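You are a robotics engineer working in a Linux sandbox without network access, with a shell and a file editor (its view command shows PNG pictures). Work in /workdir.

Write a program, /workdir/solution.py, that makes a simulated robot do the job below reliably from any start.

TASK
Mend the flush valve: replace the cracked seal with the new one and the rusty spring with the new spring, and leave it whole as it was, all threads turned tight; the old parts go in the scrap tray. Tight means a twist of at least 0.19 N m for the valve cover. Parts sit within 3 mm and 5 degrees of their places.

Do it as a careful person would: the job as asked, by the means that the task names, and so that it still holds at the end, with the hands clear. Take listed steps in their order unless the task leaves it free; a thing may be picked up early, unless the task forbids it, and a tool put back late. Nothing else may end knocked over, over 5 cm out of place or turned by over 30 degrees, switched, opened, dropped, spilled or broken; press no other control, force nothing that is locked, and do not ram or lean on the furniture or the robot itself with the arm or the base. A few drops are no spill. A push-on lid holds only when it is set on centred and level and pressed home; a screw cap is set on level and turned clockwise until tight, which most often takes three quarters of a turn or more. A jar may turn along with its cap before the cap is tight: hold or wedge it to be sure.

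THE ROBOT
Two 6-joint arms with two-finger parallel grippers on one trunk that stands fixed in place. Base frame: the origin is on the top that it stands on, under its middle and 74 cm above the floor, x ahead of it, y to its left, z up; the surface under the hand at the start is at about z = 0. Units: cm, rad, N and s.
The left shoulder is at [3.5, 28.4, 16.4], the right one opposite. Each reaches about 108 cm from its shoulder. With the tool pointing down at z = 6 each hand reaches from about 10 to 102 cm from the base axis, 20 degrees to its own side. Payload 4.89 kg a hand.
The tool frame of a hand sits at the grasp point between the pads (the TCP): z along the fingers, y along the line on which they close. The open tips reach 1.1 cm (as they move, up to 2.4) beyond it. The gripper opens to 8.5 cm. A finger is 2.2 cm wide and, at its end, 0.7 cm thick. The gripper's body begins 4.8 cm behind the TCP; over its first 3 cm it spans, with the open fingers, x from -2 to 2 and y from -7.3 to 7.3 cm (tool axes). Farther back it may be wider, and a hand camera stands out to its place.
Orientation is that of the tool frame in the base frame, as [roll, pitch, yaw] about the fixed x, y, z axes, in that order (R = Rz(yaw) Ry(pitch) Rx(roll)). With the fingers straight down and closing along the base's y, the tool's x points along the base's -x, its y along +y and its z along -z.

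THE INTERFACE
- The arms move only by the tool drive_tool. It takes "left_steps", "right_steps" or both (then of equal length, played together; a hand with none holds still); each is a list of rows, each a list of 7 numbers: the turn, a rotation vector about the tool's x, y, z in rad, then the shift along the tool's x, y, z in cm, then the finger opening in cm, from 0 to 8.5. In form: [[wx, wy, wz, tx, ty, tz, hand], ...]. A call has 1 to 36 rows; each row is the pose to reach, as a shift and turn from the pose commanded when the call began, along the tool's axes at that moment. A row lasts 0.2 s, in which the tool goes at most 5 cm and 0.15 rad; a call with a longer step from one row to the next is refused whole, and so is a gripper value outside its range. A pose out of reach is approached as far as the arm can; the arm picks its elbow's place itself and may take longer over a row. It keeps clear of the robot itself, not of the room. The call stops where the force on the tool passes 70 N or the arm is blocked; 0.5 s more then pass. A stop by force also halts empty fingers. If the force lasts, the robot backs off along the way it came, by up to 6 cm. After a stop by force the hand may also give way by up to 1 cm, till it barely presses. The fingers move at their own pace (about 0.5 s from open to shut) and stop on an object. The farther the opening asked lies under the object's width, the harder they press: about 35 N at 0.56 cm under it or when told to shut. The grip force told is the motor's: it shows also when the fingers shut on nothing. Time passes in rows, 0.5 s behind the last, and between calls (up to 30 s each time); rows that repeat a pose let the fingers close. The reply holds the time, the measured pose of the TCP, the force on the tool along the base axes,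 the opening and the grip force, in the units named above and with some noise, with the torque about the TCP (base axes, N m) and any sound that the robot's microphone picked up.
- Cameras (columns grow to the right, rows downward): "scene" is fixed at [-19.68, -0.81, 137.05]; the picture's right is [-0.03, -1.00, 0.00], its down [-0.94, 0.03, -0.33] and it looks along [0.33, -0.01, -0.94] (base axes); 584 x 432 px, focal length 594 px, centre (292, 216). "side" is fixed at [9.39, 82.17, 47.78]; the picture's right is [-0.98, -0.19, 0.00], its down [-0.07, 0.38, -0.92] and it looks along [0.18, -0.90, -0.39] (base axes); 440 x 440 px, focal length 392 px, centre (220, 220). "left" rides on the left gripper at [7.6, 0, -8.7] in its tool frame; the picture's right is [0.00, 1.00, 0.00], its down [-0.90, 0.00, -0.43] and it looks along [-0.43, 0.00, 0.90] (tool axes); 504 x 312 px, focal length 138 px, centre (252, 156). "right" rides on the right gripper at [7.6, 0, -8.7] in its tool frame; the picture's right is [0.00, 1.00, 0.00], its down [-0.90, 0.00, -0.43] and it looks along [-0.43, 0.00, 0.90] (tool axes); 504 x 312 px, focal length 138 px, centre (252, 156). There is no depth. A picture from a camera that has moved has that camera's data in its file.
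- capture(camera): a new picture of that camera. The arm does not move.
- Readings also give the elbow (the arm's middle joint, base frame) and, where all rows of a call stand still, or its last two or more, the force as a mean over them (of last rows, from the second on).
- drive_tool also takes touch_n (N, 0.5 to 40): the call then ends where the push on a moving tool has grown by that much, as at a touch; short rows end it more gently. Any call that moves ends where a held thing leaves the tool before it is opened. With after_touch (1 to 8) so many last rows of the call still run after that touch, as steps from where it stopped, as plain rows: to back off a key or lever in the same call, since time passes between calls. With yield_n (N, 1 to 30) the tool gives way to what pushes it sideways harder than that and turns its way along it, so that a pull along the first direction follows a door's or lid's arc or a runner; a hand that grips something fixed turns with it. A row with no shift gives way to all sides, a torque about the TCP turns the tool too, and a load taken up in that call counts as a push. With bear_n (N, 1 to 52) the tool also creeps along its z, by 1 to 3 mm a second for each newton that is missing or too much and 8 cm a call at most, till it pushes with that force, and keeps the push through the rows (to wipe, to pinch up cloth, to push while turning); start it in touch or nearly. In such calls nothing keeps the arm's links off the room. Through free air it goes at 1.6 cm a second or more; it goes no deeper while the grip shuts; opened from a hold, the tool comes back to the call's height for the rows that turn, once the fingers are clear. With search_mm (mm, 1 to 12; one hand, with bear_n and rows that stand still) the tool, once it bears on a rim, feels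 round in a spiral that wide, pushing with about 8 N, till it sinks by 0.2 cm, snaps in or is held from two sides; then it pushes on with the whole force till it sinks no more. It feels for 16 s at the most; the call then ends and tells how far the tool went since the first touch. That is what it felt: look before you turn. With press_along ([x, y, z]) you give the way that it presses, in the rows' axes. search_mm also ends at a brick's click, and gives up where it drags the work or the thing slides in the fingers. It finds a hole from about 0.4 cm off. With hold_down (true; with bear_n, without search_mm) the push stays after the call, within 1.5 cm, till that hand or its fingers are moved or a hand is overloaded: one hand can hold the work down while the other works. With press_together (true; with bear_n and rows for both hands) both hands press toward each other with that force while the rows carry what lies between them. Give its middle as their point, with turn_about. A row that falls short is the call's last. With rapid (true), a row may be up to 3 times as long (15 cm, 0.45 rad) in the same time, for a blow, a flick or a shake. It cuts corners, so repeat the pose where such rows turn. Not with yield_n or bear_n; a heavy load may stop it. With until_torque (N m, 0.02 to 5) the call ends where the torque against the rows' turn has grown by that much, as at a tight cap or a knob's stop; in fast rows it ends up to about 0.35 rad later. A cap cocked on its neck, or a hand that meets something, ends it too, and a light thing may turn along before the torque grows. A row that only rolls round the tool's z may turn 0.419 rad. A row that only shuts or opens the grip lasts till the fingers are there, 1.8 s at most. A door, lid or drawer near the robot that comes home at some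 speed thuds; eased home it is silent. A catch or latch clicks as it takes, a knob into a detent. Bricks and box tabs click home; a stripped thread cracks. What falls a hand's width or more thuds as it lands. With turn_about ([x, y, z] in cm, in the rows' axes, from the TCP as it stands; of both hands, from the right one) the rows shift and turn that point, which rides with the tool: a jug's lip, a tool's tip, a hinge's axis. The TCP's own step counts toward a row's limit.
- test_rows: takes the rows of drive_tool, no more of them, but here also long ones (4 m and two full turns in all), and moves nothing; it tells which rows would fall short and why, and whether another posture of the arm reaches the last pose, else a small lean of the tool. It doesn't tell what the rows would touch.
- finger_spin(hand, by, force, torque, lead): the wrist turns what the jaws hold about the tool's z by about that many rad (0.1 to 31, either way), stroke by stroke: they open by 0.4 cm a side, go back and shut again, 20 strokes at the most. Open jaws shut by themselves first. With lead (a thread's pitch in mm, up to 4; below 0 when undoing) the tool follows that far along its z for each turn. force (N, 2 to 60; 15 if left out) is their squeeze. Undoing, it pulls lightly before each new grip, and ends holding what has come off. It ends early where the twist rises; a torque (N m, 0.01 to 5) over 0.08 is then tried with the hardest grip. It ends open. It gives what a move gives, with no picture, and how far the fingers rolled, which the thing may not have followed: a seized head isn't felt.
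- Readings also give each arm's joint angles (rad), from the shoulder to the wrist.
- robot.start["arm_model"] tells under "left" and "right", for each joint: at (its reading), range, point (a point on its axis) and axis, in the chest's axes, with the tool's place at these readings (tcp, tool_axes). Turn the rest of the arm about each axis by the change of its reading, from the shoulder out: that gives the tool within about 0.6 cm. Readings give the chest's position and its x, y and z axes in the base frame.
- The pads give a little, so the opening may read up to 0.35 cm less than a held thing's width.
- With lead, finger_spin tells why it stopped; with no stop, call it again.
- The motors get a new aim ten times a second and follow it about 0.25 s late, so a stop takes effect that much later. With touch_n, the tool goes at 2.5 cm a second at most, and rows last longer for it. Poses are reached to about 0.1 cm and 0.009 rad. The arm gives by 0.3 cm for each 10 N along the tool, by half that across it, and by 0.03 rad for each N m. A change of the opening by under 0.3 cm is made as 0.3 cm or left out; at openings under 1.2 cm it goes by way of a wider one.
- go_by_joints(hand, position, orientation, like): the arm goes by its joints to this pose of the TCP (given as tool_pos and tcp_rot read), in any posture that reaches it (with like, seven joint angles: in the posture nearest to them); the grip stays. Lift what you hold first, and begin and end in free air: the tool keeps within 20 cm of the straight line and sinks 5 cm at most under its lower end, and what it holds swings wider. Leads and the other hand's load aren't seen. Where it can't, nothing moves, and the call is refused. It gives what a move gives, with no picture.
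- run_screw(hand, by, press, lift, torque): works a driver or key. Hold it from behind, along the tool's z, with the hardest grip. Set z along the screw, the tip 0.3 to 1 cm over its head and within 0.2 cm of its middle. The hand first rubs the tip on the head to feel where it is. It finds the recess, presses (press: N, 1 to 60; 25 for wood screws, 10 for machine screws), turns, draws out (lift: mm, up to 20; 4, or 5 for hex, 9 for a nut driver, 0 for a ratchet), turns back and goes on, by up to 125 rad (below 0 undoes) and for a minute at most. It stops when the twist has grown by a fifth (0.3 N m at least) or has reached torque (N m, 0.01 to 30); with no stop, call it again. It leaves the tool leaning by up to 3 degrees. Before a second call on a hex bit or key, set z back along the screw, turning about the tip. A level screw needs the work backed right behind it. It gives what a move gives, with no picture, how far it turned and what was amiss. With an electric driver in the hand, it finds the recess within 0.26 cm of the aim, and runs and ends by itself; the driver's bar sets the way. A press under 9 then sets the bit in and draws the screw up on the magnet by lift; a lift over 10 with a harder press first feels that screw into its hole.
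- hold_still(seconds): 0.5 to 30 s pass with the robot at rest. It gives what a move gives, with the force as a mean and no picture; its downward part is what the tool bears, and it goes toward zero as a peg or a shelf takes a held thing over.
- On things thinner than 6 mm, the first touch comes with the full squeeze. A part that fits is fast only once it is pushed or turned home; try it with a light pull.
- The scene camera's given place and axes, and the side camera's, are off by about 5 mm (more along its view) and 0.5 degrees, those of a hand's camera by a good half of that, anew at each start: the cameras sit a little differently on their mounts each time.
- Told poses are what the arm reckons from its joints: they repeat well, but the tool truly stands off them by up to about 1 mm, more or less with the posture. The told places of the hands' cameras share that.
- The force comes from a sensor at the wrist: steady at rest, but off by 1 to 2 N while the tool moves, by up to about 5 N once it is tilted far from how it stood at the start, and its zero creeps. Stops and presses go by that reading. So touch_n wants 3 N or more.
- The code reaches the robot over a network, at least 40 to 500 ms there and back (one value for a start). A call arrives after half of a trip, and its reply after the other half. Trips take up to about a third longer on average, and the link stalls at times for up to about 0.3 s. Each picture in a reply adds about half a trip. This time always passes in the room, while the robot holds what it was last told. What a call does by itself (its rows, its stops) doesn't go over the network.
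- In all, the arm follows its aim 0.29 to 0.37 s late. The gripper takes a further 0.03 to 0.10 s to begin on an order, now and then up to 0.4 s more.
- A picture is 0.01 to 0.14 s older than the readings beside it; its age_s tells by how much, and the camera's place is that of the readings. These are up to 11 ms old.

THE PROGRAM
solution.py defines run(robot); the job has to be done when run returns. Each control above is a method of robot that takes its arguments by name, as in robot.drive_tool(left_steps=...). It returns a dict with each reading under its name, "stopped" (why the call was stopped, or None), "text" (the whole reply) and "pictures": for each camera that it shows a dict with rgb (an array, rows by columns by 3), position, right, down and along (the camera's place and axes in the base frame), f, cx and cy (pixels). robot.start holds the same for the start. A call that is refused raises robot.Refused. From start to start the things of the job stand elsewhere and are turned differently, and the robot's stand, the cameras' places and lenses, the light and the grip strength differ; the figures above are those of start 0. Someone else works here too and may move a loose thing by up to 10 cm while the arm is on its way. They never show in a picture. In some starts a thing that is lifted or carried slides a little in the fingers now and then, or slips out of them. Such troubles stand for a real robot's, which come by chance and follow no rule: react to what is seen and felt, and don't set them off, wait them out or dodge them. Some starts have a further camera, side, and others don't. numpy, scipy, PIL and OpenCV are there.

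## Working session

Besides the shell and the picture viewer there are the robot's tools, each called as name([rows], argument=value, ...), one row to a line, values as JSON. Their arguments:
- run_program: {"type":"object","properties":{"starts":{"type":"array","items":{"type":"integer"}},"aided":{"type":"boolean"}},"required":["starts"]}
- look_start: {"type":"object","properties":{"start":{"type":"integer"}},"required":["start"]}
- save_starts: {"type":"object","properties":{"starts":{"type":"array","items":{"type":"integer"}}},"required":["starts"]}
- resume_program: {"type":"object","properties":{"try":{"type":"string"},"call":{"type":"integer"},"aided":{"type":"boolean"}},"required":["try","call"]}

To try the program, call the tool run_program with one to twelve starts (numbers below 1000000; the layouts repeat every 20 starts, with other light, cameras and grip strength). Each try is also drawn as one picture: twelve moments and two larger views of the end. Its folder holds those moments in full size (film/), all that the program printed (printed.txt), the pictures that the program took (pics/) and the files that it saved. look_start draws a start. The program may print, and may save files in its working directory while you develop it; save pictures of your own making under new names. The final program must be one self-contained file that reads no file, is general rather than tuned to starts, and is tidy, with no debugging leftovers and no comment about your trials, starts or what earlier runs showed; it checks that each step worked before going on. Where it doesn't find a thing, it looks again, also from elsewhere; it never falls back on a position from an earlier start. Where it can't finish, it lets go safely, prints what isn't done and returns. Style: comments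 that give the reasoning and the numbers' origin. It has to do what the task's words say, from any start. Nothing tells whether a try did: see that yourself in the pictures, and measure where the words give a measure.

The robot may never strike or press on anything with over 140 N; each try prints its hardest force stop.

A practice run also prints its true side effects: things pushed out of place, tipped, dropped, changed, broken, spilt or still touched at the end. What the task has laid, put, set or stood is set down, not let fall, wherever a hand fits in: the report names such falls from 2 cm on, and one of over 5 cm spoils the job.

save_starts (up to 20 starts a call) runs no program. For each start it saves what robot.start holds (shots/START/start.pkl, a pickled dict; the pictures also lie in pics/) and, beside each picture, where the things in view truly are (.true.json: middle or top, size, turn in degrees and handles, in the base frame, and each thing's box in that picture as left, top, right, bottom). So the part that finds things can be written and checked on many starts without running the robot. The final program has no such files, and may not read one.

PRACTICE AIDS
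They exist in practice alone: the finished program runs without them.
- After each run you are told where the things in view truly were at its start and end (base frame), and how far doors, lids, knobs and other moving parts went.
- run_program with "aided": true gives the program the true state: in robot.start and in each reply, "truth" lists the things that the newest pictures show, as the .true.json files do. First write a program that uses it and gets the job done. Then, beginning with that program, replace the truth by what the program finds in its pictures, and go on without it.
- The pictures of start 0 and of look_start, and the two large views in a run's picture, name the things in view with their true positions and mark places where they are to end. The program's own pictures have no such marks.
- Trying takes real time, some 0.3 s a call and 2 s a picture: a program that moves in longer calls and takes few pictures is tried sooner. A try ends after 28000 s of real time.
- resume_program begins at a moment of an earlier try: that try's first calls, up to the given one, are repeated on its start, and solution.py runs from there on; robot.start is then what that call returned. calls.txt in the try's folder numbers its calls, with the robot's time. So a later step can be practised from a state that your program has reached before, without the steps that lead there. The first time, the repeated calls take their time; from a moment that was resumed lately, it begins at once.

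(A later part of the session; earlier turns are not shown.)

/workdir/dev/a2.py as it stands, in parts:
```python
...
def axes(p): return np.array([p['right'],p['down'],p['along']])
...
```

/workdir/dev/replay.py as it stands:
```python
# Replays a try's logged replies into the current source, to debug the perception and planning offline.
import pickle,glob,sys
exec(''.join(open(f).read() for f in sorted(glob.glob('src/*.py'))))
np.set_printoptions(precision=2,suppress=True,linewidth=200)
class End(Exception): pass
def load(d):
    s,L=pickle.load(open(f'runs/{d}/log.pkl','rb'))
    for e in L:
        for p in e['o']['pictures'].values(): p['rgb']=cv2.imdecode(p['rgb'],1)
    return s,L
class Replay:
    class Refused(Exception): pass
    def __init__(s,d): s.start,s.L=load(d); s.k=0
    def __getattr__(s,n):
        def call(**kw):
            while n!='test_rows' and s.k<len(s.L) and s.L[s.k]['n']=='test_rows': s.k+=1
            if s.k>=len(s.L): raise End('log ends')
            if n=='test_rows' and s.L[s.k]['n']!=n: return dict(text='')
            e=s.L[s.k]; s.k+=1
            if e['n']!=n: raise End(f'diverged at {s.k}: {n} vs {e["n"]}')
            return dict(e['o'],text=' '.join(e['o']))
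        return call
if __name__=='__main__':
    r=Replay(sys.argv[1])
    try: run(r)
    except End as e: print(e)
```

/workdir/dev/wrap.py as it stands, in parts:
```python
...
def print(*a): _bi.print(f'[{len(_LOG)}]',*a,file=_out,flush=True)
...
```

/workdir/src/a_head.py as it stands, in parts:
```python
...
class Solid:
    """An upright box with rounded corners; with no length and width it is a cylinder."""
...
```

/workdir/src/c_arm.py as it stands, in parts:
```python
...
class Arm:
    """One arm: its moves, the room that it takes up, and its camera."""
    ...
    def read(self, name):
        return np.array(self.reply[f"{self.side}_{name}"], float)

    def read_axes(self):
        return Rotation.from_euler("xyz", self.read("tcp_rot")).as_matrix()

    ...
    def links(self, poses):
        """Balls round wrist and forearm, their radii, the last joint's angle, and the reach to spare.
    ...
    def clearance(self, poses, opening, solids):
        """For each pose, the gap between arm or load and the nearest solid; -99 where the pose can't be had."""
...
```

run_program(starts=[1,2,4,5,6,8,9,10,11,12,14,15], aided=true)

```text
start 1: the program ran to its end; ended at 304 s after 673 calls; force stops 0; side effects: none; picture: runs/016_start1/film.png
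truly, at the start (base frame, cm): new seal middle [10.0, -22.8, 0.5], turned 114.0 degrees; new spring middle [29.9, -14.7, 1.0], turned 59.0 degrees; valve cover middle [24.3, -5.0, 11.5], turned -90.0 degrees; push button middle [24.3, -5.0, 17.6], turned -90.0 degrees; scrap top [27.8, 22.0, 0.4], turned -90.0 degrees; leaflet middle [58.8, -12.0, 13.3], turned -91.0 degrees
truly, at the end (base frame, cm): new seal middle [10.0, -22.8, 0.5], turned 114.0 degrees; piston middle [13.1, -13.0, 0.7], turned -45.0 degrees; strainer middle [33.9, 7.1, 0.6], turned -89.0 degrees; new spring middle [29.9, -14.7, 1.0], turned 59.0 degrees; spring retainer middle [22.0, -18.9, 0.5], turned -89.0 degrees; valve cover middle [33.1, -27.0, 4.2], turned 66.0 degrees; push button middle [17.0, 8.1, 1.2], turned -75.0 degrees; cracked seal middle [27.6, 23.0, 0.9], turned -179.0 degrees; rusty spring middle [24.6, 19.0, 1.4], turned -130.0 degrees; scrap top [27.8, 22.0, 0.4], turned -90.0 degrees; scrap tray middle [27.8, 22.0, 1.5], turned -90.0 degrees
real 632 cpu 9 ['[673] Giving up: the right arm finds no clear way.']

start 2: the program ran to its end; ended at 604 s after 370 calls; force stops 0; side effects: none; picture: runs/016_start2/film.png
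truly, at the start (base frame, cm): new seal middle [34.9, -26.9, 0.5], turned 67.0 degrees; new spring middle [22.5, -40.6, 1.0], turned 78.0 degrees; valve cover middle [24.3, -15.0, 11.5], turned -90.0 degrees; push button middle [24.3, -15.0, 17.6], turned -90.0 degrees; scrap top [27.8, 12.0, 0.4], turned -90.0 degrees; leaflet middle [58.0, -16.8, 13.3], turned -82.0 degrees
truly, at the end (base frame, cm): new seal middle [24.4, -15.0, 9.0], turned -173.0 degrees; new spring middle [24.4, -14.9, 13.0], turned 93.0 degrees; spring retainer middle [24.3, -14.9, 14.5], turned -164.0 degrees; valve cover middle [24.3, -15.0, 11.5], turned 106.0 degrees; push button middle [24.3, -15.0, 17.6], turned -90.0 degrees; cracked seal middle [28.1, 12.5, 0.9], turned -164.0 degrees; rusty spring middle [28.0, 8.0, 1.4], turned -163.0 degrees; scrap top [27.8, 12.0, 0.4], turned -90.0 degrees; leaflet middle [58.0, -16.8, 13.3], turned -82.0 degrees
real 684 cpu 8 ['[370] The valve is mended.']

start 4: the program ran to its end; ended at 581 s after 327 calls; force stops 0; side effects: none; picture: runs/016_start4/film.png
truly, at the start (base frame, cm): new seal middle [20.3, -23.4, 0.5], turned 17.0 degrees; new spring middle [24.5, -14.3, 1.0], turned 16.0 degrees; valve cover middle [19.3, 0.0, 11.5], turned -90.0 degrees; push button middle [19.3, 0.0, 17.6], turned -90.0 degrees; scrap top [22.8, 27.0, 0.4], turned -90.0 degrees; leaflet middle [50.6, 12.2, 13.3], turned -74.0 degrees
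truly, at the end (base frame, cm): new seal middle [19.3, 0.0, 9.0], turned 166.0 degrees; new spring middle [19.4, 0.0, 13.0], turned 76.0 degrees; valve cover middle [19.3, 0.0, 11.5], turned 107.0 degrees; push button middle [19.3, 0.0, 17.7], turned -64.0 degrees; cracked seal middle [22.6, 29.3, 0.9], turned 114.0 degrees; rusty spring middle [22.6, 23.8, 1.4], turned -125.0 degrees; scrap top [22.8, 27.0, 0.4], turned -90.0 degrees
real 666 cpu 6 ['[327] The valve is mended.']

start 5: the program ran to its end; ended at 576 s after 338 calls; force stops 0; side effects: none; picture: runs/016_start5/film.png
truly, at the start (base frame, cm): new seal middle [10.3, 9.6, 0.5], turned -32.0 degrees; new spring middle [5.0, -16.3, 1.0], turned -67.0 degrees; valve cover middle [19.3, 0.0, 11.5], turned -90.0 degrees; push button middle [19.3, 0.0, 17.6], turned -90.0 degrees; scrap top [22.8, 27.0, 0.4], turned -90.0 degrees; leaflet middle [58.6, -4.7, 13.3], turned -79.0 degrees
truly, at the end (base frame, cm): new seal middle [19.4, 0.0, 9.0], turned 74.0 degrees; new spring middle [19.3, 0.1, 13.0], turned 52.0 degrees; valve cover middle [19.3, 0.0, 11.5], turned 112.0 degrees; push button middle [19.3, 0.0, 17.6], turned -75.0 degrees; cracked seal middle [22.5, 29.2, 0.9], turned 119.0 degrees; rusty spring middle [22.6, 23.5, 1.4], turned -123.0 degrees; scrap top [22.8, 27.0, 0.4], turned -90.0 degrees
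real 697 cpu 7 ['[338] The valve is mended.']

start 6: the program ran to its end; ended at 552 s after 316 calls; force stops 0; side effects: none; picture: runs/016_start6/film.png
truly, at the start (base frame, cm): new seal middle [23.6, -16.8, 0.5], turned -63.0 degrees; new spring middle [13.3, -19.3, 1.0], turned 30.0 degrees; valve cover middle [19.3, -5.0, 11.5], turned -90.0 degrees; push button middle [19.3, -5.0, 17.6], turned -90.0 degrees; scrap top [22.8, 22.0, 0.4], turned -90.0 degrees; leaflet middle [51.2, 1.3, 13.3], turned -78.0 degrees
truly, at the end (base frame, cm): new seal middle [19.3, -5.0, 9.0], turned 57.0 degrees; new spring middle [19.3, -5.1, 13.0], turned 1.0 degrees; valve cover middle [19.3, -5.0, 11.5], turned 110.0 degrees; push button middle [19.3, -5.0, 17.6], turned -90.0 degrees; cracked seal middle [22.5, 24.2, 0.9], turned 104.0 degrees; rusty spring middle [22.6, 18.7, 1.4], turned -123.0 degrees; scrap top [22.8, 22.0, 0.4], turned -90.0 degrees
real 657 cpu 7 ['[316] The valve is mended.']

start 8: the program ran to its end; ended at 557 s after 325 calls; force stops 0; side effects: none; picture: runs/016_start8/film.png
truly, at the start (base frame, cm): new seal middle [21.5, -12.4, 0.5], turned 113.0 degrees; new spring middle [9.0, -7.3, 1.0], turned -109.0 degrees; valve cover middle [19.3, 0.0, 11.5], turned -90.0 degrees; push button middle [19.3, 0.0, 17.6], turned -90.0 degrees; scrap top [22.8, 27.0, 0.4], turned -90.0 degrees; leaflet middle [58.3, 11.0, 13.3], turned -96.0 degrees
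truly, at the end (base frame, cm): new seal middle [19.3, 0.0, 9.0], turned -66.0 degrees; new spring middle [19.4, 0.0, 13.0], turned 42.0 degrees; valve cover middle [19.3, 0.0, 11.5], turned 101.0 degrees; push button middle [19.3, 0.0, 17.7], turned -60.0 degrees; cracked seal middle [22.8, 29.3, 0.9], turned 118.0 degrees; rusty spring middle [22.8, 23.4, 1.4], turned -121.0 degrees; scrap top [22.8, 27.0, 0.4], turned -90.0 degrees
real 662 cpu 6 ['[325] The valve is mended.']

start 9: the program ran to its end; ended at 563 s after 311 calls; force stops 0; side effects: none; picture: runs/016_start9/film.png
truly, at the start (base frame, cm): new seal middle [39.1, -16.9, 0.5], turned 71.0 degrees; new spring middle [30.2, -29.0, 1.0], turned -147.0 degrees; valve cover middle [24.3, -15.0, 11.5], turned -90.0 degrees; push button middle [24.3, -15.0, 17.6], turned -90.0 degrees; scrap top [27.8, 12.0, 0.4], turned -90.0 degrees; leaflet middle [57.9, -12.5, 13.3], turned -87.0 degrees
truly, at the end (base frame, cm): new seal middle [24.4, -15.0, 9.0], turned 175.0 degrees; new spring middle [24.5, -14.9, 13.0], turned -43.0 degrees; valve cover middle [24.3, -15.0, 11.5], turned 92.0 degrees; push button middle [24.3, -15.0, 17.6], turned -89.0 degrees; cracked seal middle [28.0, 12.6, 0.9], turned -162.0 degrees; rusty spring middle [28.0, 8.0, 1.4], turned -163.0 degrees; scrap top [27.8, 12.0, 0.4], turned -90.0 degrees
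real 730 cpu 6 ['[311] The valve is mended.']

start 10: the program ran to its end; ended at 406 s after 700 calls; force stops 0; side effects: none; picture: runs/016_start10/film.png
truly, at the start (base frame, cm): new seal middle [13.3, -15.0, 0.5], turned -151.0 degrees; new spring middle [30.6, -9.6, 1.0], turned -150.0 degrees; valve cover middle [24.3, -5.0, 11.5], turned -90.0 degrees; push button middle [24.3, -5.0, 17.6], turned -90.0 degrees; scrap top [27.8, 22.0, 0.4], turned -90.0 degrees; leaflet middle [57.9, -3.1, 13.3], turned -83.0 degrees; scrap tray middle [27.8, 22.0, 1.5], turned -90.0 degrees
truly, at the end (base frame, cm): piston middle [14.1, 15.0, 0.7], turned -180.0 degrees; strainer middle [33.9, 7.0, 0.6], turned -88.0 degrees; new spring middle [30.6, -9.6, 1.0], turned -150.0 degrees; spring retainer middle [20.0, 8.1, 0.5], turned -135.0 degrees; valve cover middle [37.0, -20.0, 4.2], turned 66.0 degrees; push button middle [24.0, -19.0, 1.2], turned -90.0 degrees; cracked seal middle [27.8, 23.0, 0.9], turned -179.0 degrees; rusty spring middle [27.8, 18.6, 1.4], turned -133.0 degrees; scrap top [27.8, 22.0, 0.4], turned -90.0 degrees; scrap tray middle [27.8, 22.0, 1.5], turned -90.0 degrees; leaflet middle [57.9, -3.1, 13.3], turned -83.0 degrees
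real 701 cpu 10 ['[700] Giving up: the right arm finds no clear way.']

start 11: the program ran to its end; ended at 339 s after 700 calls; force stops 0; side effects: none; picture: runs/016_start11/film.png
truly, at the start (base frame, cm): new seal middle [23.5, -20.5, 0.5], turned 176.0 degrees; new spring middle [30.8, -15.6, 1.0], turned 157.0 degrees; valve cover middle [24.3, -5.0, 11.5], turned -90.0 degrees; push button middle [24.3, -5.0, 17.6], turned -90.0 degrees; scrap top [27.8, 22.0, 0.4], turned -90.0 degrees; leaflet middle [59.2, 8.3, 13.3], turned -100.0 degrees
truly, at the end (base frame, cm): new seal middle [23.5, -20.5, 0.5], turned 176.0 degrees; piston middle [35.9, 7.1, 0.7], turned -89.0 degrees; new spring middle [30.8, -15.6, 1.0], turned 157.0 degrees; spring retainer middle [27.0, 8.1, 0.5], turned -119.0 degrees; valve cover middle [40.1, -22.2, 4.2], turned 68.0 degrees; push button middle [16.9, 8.0, 1.2], turned -75.0 degrees; cracked seal middle [27.7, 23.1, 0.9], turned -177.0 degrees; rusty spring middle [27.6, 18.6, 1.4], turned -134.0 degrees; scrap top [27.8, 22.0, 0.4], turned -90.0 degrees; scrap tray middle [27.8, 22.0, 1.5], turned -90.0 degrees; leaflet middle [59.2, 8.3, 13.3], turned -100.0 degrees
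real 640 cpu 10 ['[700] Giving up: the right arm finds no clear way.']

start 12: the program ran to its end; ended at 707 s after 593 calls; force stops 0; side effects: none; picture: runs/016_start12/film.png
truly, at the start (base frame, cm): new seal middle [9.3, -26.6, 0.5], turned 174.0 degrees; new spring middle [44.4, -13.5, 1.0], turned -155.0 degrees; valve cover middle [24.3, 5.0, 11.5], turned -90.0 degrees; push button middle [24.3, 5.0, 17.6], turned -90.0 degrees; scrap top [27.8, 32.0, 0.4], turned -90.0 degrees; leaflet middle [50.0, 17.5, 13.3], turned -89.0 degrees
truly, at the end (base frame, cm): new seal middle [24.4, 5.0, 9.0], turned -96.0 degrees; piston middle [24.4, 5.0, 10.2], turned 89.0 degrees; strainer middle [24.3, 5.1, 11.5], turned 18.0 degrees; spring retainer middle [24.3, 4.9, 14.5], turned -78.0 degrees; valve cover middle [24.3, 5.0, 11.5], turned 105.0 degrees; push button middle [24.3, 5.0, 17.6], turned -75.0 degrees; cracked seal middle [28.1, 31.1, 0.9], turned -51.0 degrees; rusty spring middle [28.1, 35.7, 1.4], turned -45.0 degrees; scrap top [27.8, 32.0, 0.4], turned -90.0 degrees; leaflet middle [50.0, 17.5, 13.3], turned -89.0 degrees
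real 919 cpu 11 ['[593] The valve is mended.']

start 14: the program ran to its end; ended at 516 s after 290 calls; force stops 0; side effects: none; picture: runs/016_start14/film.png
truly, at the start (base frame, cm): new seal middle [18.7, -9.9, 0.5], turned 37.0 degrees; new spring middle [9.0, -3.5, 1.0], turned 73.0 degrees; valve cover middle [19.3, 5.0, 11.5], turned -90.0 degrees; push button middle [19.3, 5.0, 17.6], turned -90.0 degrees; scrap top [22.8, 32.0, 0.4], turned -90.0 degrees; leaflet middle [54.4, 10.6, 13.3], turned -106.0 degrees
truly, at the end (base frame, cm): new seal middle [19.3, 4.9, 9.0], turned -83.0 degrees; new spring middle [19.4, 5.0, 13.0], turned -3.0 degrees; valve cover middle [19.3, 5.0, 11.9], turned 114.0 degrees; push button middle [29.0, -6.9, 1.2], turned -105.0 degrees; cracked seal middle [22.8, 29.4, 0.9], turned -59.0 degrees; rusty spring middle [23.0, 36.1, 1.4], turned 17.0 degrees; scrap top [22.8, 32.0, 0.4], turned -90.0 degrees; scrap tray middle [22.8, 32.0, 1.5], turned -90.0 degrees; leaflet middle [54.4, 10.6, 13.3], turned -106.0 degrees
real 644 cpu 7 ['[290] Giving up: the left arm finds no clear way.']

start 15: the program ran to its end; ended at 494 s after 318 calls; force stops 0; side effects: none; picture: runs/016_start15/film.png
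truly, at the start (base frame, cm): new seal middle [5.0, 11.4, 0.5], turned 12.0 degrees; new spring middle [21.3, -7.3, 1.0], turned -84.0 degrees; valve cover middle [14.3, 5.0, 11.5], turned -90.0 degrees; push button middle [14.3, 5.0, 17.6], turned -90.0 degrees; scrap top [17.8, 32.0, 0.4], turned -90.0 degrees
truly, at the end (base frame, cm): new seal middle [14.3, 5.0, 9.0], turned 28.0 degrees; new spring middle [14.3, 5.0, 13.0], turned 171.0 degrees; valve cover middle [14.3, 5.0, 11.9], turned 89.0 degrees; push button middle [14.0, -11.9, 1.2], turned -75.0 degrees; cracked seal middle [17.5, 31.0, 0.9], turned -65.0 degrees; rusty spring middle [17.9, 35.9, 1.4], turned -61.0 degrees; scrap top [17.8, 32.0, 0.4], turned -90.0 degrees; scrap tray middle [17.8, 32.0, 1.5], turned -90.0 degrees; leaflet middle [46.3, 14.2, 13.3], turned -86.0 degrees
real 594 cpu 8 ['[318] Giving up: the left arm finds no clear way.']
```

```bash
cd /workdir; cat runs/016_start6/log.txt | cut -c1-150; for s in 1 2 4 5 8 9 10 11 12 14 15; do echo == $s; grep -E "Setback|feels|twists|snug" runs/016_start$s/log.txt | cut -c1-170; done
```

```text
[29]   rests at 0.06
[30] 41 s: the push button is on the bench.
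[59]   rests at 0.08
[60] 112 s: the valve cover is on the bench.
[64]   tip [19.33 -5.  ] bolts [19.29 -4.96] clear 0.79
[71]   rests at 0.02
[72] 133 s: the spring retainer is on the bench.
[88]   rests at 0.03
[89] 165 s: the rusty spring is in the tray.
[93]   tip [19.29 -5.04] bolts [19.29 -4.96] clear 0.80
[99]   rests at 0.01
[100] 188 s: the strainer is on the bench.
[104]   tip [19.33 -5.04] bolts [19.29 -4.96] clear 0.80
[110]   rests at 0.04
[111] 214 s: the piston is on the bench.
[128]   rests at -0.01
[129] 247 s: the cracked seal is in the tray.
[133]   sees the new seal at [ 23.56 -16.79], doubt 0.14 clear 0.81
[137]   sees the new seal at [ 23.56 -16.89], doubt 0.15 clear 0.83
[145]   in the hand [-0.03  0.02] clear 0.58
[148]   on the stem at -0.02 True
[150] 286 s: the new seal is on the stem.
[155]   sees the piston at [  6.99 -13.92], doubt 0.15 clear 0.74
[159]   sees the piston at [  6.92 -13.94], doubt 0.39 clear 0.72
[167]   in the hand [-0.01  0.05] clear 0.63
[170]   on the stem at 0.02 True
[172] 323 s: the piston is on the stem.
[176]   sees the strainer at [ 35.04 -13.  ], doubt 0.18 clear 0.74
[180]   sees the strainer at [ 35.02 -13.02], doubt 0.11 clear 0.79
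[188]   in the hand [0.07 0.05] clear 0.37
[191]   on the stem at -0.01 True
[193] 354 s: the strainer is on the stem.
[197]   sees the new spring at [ 13.29 -19.29], doubt 0.15 clear 0.70
[201]   sees the new spring at [ 13.3  -19.29], doubt 0.04 clear 0.81
[209]   in the hand [-0.03  0.02] clear 0.67
[212]   on the stem at -0.01 True
[214] 386 s: the new spring is on the stem.
[221]   sees the spring retainer at [16.04  8.09], doubt 0.11 clear 0.73
[226]   sees the spring retainer at [16.06  8.07], doubt 0.09 clear 0.77
[234]   in the hand [0.11 0.03] clear 0.51
[237]   on the stem at 0.01 True
[239] 416 s: the spring retainer is on the stem.
[243]   sees the valve cover at [ 33.98 -25.97], doubt 0.01 clear 0.44
[247]   sees the valve cover at [ 33.97 -25.93], doubt 0.01 clear 0.44
[257]   on the stem at 0.04 True
[275]   snug with 0.01 to go
[284]   twists [0.   0.33 0.33 0.36 0.62]
[286] 504 s: the valve cover is on the stem.
[290]   sees the push button at [29.14  7.01], doubt 0.07 clear 0.52
[294]   sees the push button at [29.04  7.01], doubt 0.06 clear 0.58
[303]   on the stem at 0.17 False
[307]   pressed at 18.79 snap
[314] 545 s: the push button is on the stem.
[316] The valve is mended.
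== 1
[671] Setback: the right arm can't look where it should.
== 2
[197] Setback: the right hand has no room to grip the new spring.
[224] Setback: the left hand has no room to grip the new spring.
[231] Setback: the right hand has no room to grip the new spring.
[328]   snug with 0.00 to go
[338]   twists [0.   0.27 0.33 0.35 0.36 0.72]
== 4
[285]   snug with 0.00 to go
[294]   twists [0.   0.26 0.32 0.31 0.89]
[313]   feels
== 5
[195]   feels
[297]   snug with 0.01 to go
[306]   twists [0.   0.33 0.36 0.35 0.99]
== 8
[272]   snug with 0.01 to go
[283]   twists [0.   0.09 0.25 0.32 0.35 0.37 0.59]
[311]   feels
== 9
[147]   feels
[169]   feels
[190]   feels
[232]   feels
[252]   feels
[271]   snug with 0.00 to go
[279]   twists [0.   0.37 0.37 0.74]
== 10
[698] Setback: the right arm can't look where it should.
== 11
[698] Setback: the right arm can't look where it should.
== 12
[386] Setback: the left arm can't look where it should.
[491] Setback: stopped in row 16 (left hand): the arm was blocked (arm near the other arm); the commanded pose is now the measured one.
[512]   feels
[551]   snug with 0.00 to go
[561]   twists [0.   0.3  0.31 0.35 0.36 0.93]
== 14
[289] Setback: the left arm fell short of a pose.
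== 15
[245]   feels
[317] Setback: the left arm fell short of a pose.
```

```bash
cd /workdir; cat > dev/tests.py <<'E'
import collections,glob,re,pickle,sys
for d in sys.argv[1:]:
    c=collections.defaultdict(list)
    s,L=pickle.load(open(d+'/log.pkl','rb'))
    for n,e in enumerate(L,1):
        for k,v in e['o'].items():
            if 'short' in k or 'out of reach' in k:
                m=re.search(r'\(row (\d+): ([^;]*)',v)
                c[(e['n'][:4],'/'.join(x for x in e['st'][1:] if x not in('approach','go','reaches')),m.group(2)[:40])].append((n,int(m.group(1))))
    for k,v in c.items():
        if len(v)>5 or k[0]!='test': print(d[5:],len(v),k,v[:3])
E
python3 dev/tests.py runs/016*
```

```text
016_start1 49 ('test', 'fetch/locate/look_down', 'the arm would meet the other arm') [(129, 1), (130, 1), (131, 1)]
016_start1 49 ('test', 'fetch/locate/leads/look_down', 'the arm would meet the other arm') [(178, 1), (179, 1), (180, 1)]
016_start1 443 ('test', 'fetch/locate/leads/sweep/look_down', 'the arm would meet the other arm') [(229, 1), (230, 1), (231, 1)]
016_start10 58 ('test', 'fetch/locate/look_down', 'the arm would meet the other arm') [(132, 1), (133, 1), (134, 1)]
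016_start10 65 ('test', 'fetch/locate/leads/look_down', 'the arm would meet the other arm') [(190, 1), (191, 1), (192, 1)]
016_start10 442 ('test', 'fetch/locate/leads/sweep/look_down', 'the arm would meet the other arm') [(257, 1), (258, 1), (259, 1)]
016_start11 61 ('test', 'fetch/locate/look_down', 'the arm would meet the other arm') [(128, 1), (129, 1), (130, 1)]
016_start11 64 ('test', 'fetch/locate/leads/look_down', 'the arm would meet the other arm') [(189, 1), (190, 1), (191, 1)]
016_start11 444 ('test', 'fetch/locate/leads/sweep/look_down', 'the arm would meet the other arm') [(255, 1), (256, 1), (257, 1)]
016_start12 28 ('test', 'park', 'the arm would meet the other arm') [(57, 3), (58, 2), (59, 3)]
016_start12 114 ('test', 'fetch/locate/look_down', 'the arm would meet the other arm') [(170, 5), (171, 5), (172, 5)]
016_start12 7 ('test', 'fetch/locate/look_down', "the arm would meet the robot's body") [(175, 4), (177, 4), (185, 4)]
016_start12 55 ('test', 'fetch/locate/leads/look_down', 'the arm would meet the other arm') [(222, 4), (223, 5), (224, 3)]
016_start14 11 ('test', 'park', 'the arm would meet the other arm') [(68, 2), (69, 2), (70, 2)]
016_start14 1 ('driv', 'fit_cover/regrip_cover/roll', 'joint 6 at its end (1 is at the shoulder') [(289, 1)]
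016_start15 22 ('test', 'fetch/park', 'the arm would meet the other arm') [(160, 3), (161, 3), (162, 3)]
016_start15 1 ('driv', 'fit_cover/regrip_cover/roll', 'joint 6 at its end (1 is at the shoulder') [(317, 1)]
016_start2 6 ('test', 'scrap/find_tray', 'the arm would meet the other arm') [(79, 3), (80, 3), (81, 3)]
016_start2 10 ('test', 'fetch/locate/look_down', 'the arm would meet the other arm') [(217, 3), (218, 3), (219, 3)]
016_start4 9 ('test', 'fetch/locate/look_down', 'the arm would meet the other arm') [(178, 2), (179, 2), (180, 3)]
016_start5 6 ('test', 'scrap/find_tray', 'the arm would meet the other arm') [(79, 2), (80, 4), (118, 2)]
016_start5 6 ('test', 'fetch/pick_up', 'the arm would meet the other arm') [(134, 2), (135, 3), (136, 3)]
016_start8 6 ('test', 'scrap/find_tray', 'the arm would meet the other arm') [(81, 2), (82, 4), (120, 2)]
016_start8 8 ('test', 'fetch/pick_up', 'the arm would meet the other arm') [(291, 2), (292, 2), (293, 2)]
016_start9 6 ('test', 'scrap/find_tray', 'the arm would meet the other arm') [(79, 3), (80, 3), (81, 3)]
```

```bash
cd /workdir; grep -E "tip|in the hand" runs/016_start9/log.txt; python3 dev/show.py 016_start9 143 150 "new seal" | sed 's/ T([^)]*)//';  python3 dev/show.py 016_start9 168 170 "piston" | sed 's/ T([^)]*)//'; python3 dev/show.py 016_start9 250 254 "cover" | sed 's/ T([^)]*)//'
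cat > /tmp/t.py <<'E'
exec(open('dev/replay.py').read().split("if __name__")[0])
import re
D={'ok':[], 'the arm would meet the other arm':[], "the arm would meet the robot's body":[]}
for d in glob.glob('runs/016*'):
    s,L=pickle.load(open(d+'/log.pkl','rb'))
    class R: start=s
    A={x:Arm(R,x) for x in('left','right')}
    for e in L[3:]:
        sd='left' if 'left_steps' in e['kw'] else 'right'; a=A[sd]
        if e['n']=='drive_tool':
            for b in A.values(): b.reply=e['o']; b.axes=b.read_axes()
        if e['n']!='test_rows': continue
        rows=np.array(e['kw'][sd+'_steps']); v=[v for k,v in e['o'].items() if 'short' in k]
        n,why=len(rows),'ok'
        if v: m=re.search(r'\(row (\d+): ([^;]*)',v[0]); n,why=int(m.group(1)),m.group(2)
        for i in range(n):
            x,y,z=(a.axes@Rotation.from_rotvec(rows[i,:3]).as_matrix()).T; p=a.read('tool_pos')+a.axes@rows[i,3:6]; m_=a.mirror[1]
            D.setdefault(why if i==n-1 else 'ok',[]).append([p[0],p[1]*m_,p[2],m_*np.arctan2(y[0],-y[1]),np.arctan2(x[2],-z[2])])
print(L[1]['o']['left_joint angles'],L[1]['o']['left_elbow'],A['right'].base)
pickle.dump((s,D),open('/tmp/D.pkl','wb'))
a=A['right']
for k,v in D.items():
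    v=np.array(v); S=[Solid([6,28.2],66,6.0),Solid([6,35],23,6.0,size=(0,14),bottom=10),Solid([28,36],80,6,size=(44,12),bottom=46)]
    g=a.clearance(v,5,S); g=g[g>-99]; print(k,len(v),np.percentile(g,[0,0.1,1,5,50,95,100]))
    if 'body' in k: print(v[:8], a.links(v[:8])[0][:,0])
E
python3 /tmp/t.py
```

```text
[64]   tip [ 24.5  -14.95] bolts [ 24.46 -15.03] clear 0.80
[93]   tip [ 24.47 -14.91] bolts [ 24.47 -15.03] clear 0.62
[104]   tip [ 24.52 -14.91] bolts [ 24.48 -15.03] clear 0.81
[145]   in the hand [ 0.14 -0.05] clear 0.56
[167]   in the hand [0.16 0.  ] clear 0.61
[188]   in the hand [0.03 0.05] clear 0.29
[209]   in the hand [-0.04 -0.01] clear 0.39
[230]   in the hand [-0.01  0.04] clear 0.45
143 263s approach/move  (23.87 -14.64 21.74) y-0.27 F(-0.2 -0.5 1.4) g 3.8 27.5   new seal(24.5 -14.8 19.6)175
144 264s settle/set_fingers  (23.88 -14.65 21.74) y-0.27 F(-0.1 -0.7 1.3) g 3.8 27.6   new seal(24.5 -14.8 19.6)175
145 capture right fit_ring/look new seal(24.5 -14.8 19.6)175
146 266s thread_on/move touch_n=6 (23.82 -14.73 20.74) y-0.27 F(0.1 -1.4 1.6) g 3.8 28.0   new seal(24.4 -14.9 18.6)175
147 268s thread_on/plumb touch_n=6 (23.82 -14.75 20.03) y-0.27 F(-0.6 -1.7 2.1) g 3.8 28.1 STOP row 8: touch  new seal(24.4 -14.9 17.9)175
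148 278s fit_ring/thread_on bear_n=7 search_mm=5 (23.80 -14.79 12.01) y-0.27 F(0.0 -1.1 1.3) g 3.8 27.9  {'the right tool went since the first touch': [-0.03, -0.06, -8.01]} new seal(24.4 -15.0 9.9)175
149 281s thread_on/plumb touch_n=7 (23.81 -14.79 11.15) y-0.27 F(-0.6 -0.7 2.0) g 3.8 28.1 STOP row 10: touch  new seal(24.4 -15.0 9.0)175
150 282s release/set_fingers  (23.81 -14.79 11.16) y-0.27 F(0.2 -0.7 1.7) g 5.2 0.0   new seal(24.4 -15.0 9.0)175
168 307s thread_on/move touch_n=6 (23.69 -14.72 20.75) y-0.27 F(0.0 -0.8 0.8) g 3.51 27.6   piston(24.3 -14.9 18.7)-88
169 310s thread_on/plumb touch_n=6 (23.66 -14.74 20.02) y-0.27 F(0.4 -0.1 0.4) g 3.51 27.5 STOP row 9: touch  piston(24.3 -14.9 18.0)-88
170 322s fit_ring/thread_on bear_n=7 search_mm=5 (23.66 -14.84 12.19) y-0.27 F(0.4 -0.4 2.6) g 3.51 28.0 STOP row 2: it sank and bears again, or is held from two sides {'the right tool went since the first touch': [-0.04, -0.13, 0.0]} piston(24.3 -15.1 10.2)-88
250 452s settle/set_fingers  (24.44 -14.98 25.62) y-0.79 F(0.2 0.1 -1.5) g 5.59 28.1   valve cov(24.5 -15.0 23.2)93
251 457s thread_on/move touch_n=6 (24.50 -14.98 16.99) y-0.79 F(0.2 -0.2 -1.4) g 5.59 28.1   valve cov(24.5 -15.0 14.6)93
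252 459s thread_on/plumb touch_n=6 (24.48 -15.00 16.08) y-0.79 F(-0.2 -0.7 -1.2) g 5.59 27.5 STOP row 9: touch  valve cov(24.5 -15.0 13.7)93
253 463s fit_cover/thread_on bear_n=7 search_mm=5 (24.33 -14.97 14.49) y-0.79 F(1.1 0.3 -3.3) g 5.59 28.3 STOP row 2: it sank and bears again, or is held from two sides {'the right tool went since the first touch': [-0.12, 0.02, -1.54]} valve cov(24.3 -15.0 12.1)93
[0.0, -0.045, 0.0, 1.203, 1.157, 1.571, 0.0] [4.1, 41.3, 58.89] [  6.01 -42.    16.4 ]
ok 5069 [-15.98 -15.48  -6.86  -1.39  15.26  41.73  56.04]
the arm would meet the other arm 2014 [-16.44 -14.87 -10.39  -7.58  -6.45  -1.71   4.07]
the arm would meet the robot's body 22 [-6.94 -6.94 -6.87 -6.13 33.76 45.54 49.75]
[[ 21.61 -20.98  13.46   1.83   0.66]
 [  6.45 -13.77  26.49  -0.26   0.66]
 [ 20.48 -23.97  13.49   1.83   0.66]
 [ 20.63 -23.9   13.49   2.1    0.66]
 [ 20.76 -23.8   13.49   2.36   0.66]
 [ 13.84  13.45  25.37   0.     0.66]
 [ 13.91  13.35  25.37   0.2    0.66]
 [ 13.91  13.35  25.37   0.2    0.66]] [[ 25.49 -35.39  32.52]
 [ -7.9   -9.91  45.59]
 [ 24.35 -38.33  32.58]
 [ 28.09 -36.78  32.58]
 [ 31.29 -34.3   32.58]
 [ -1.08  13.42  44.43]
 [ -0.7   10.41  44.43]
 [ -0.7   10.41  44.43]]
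```

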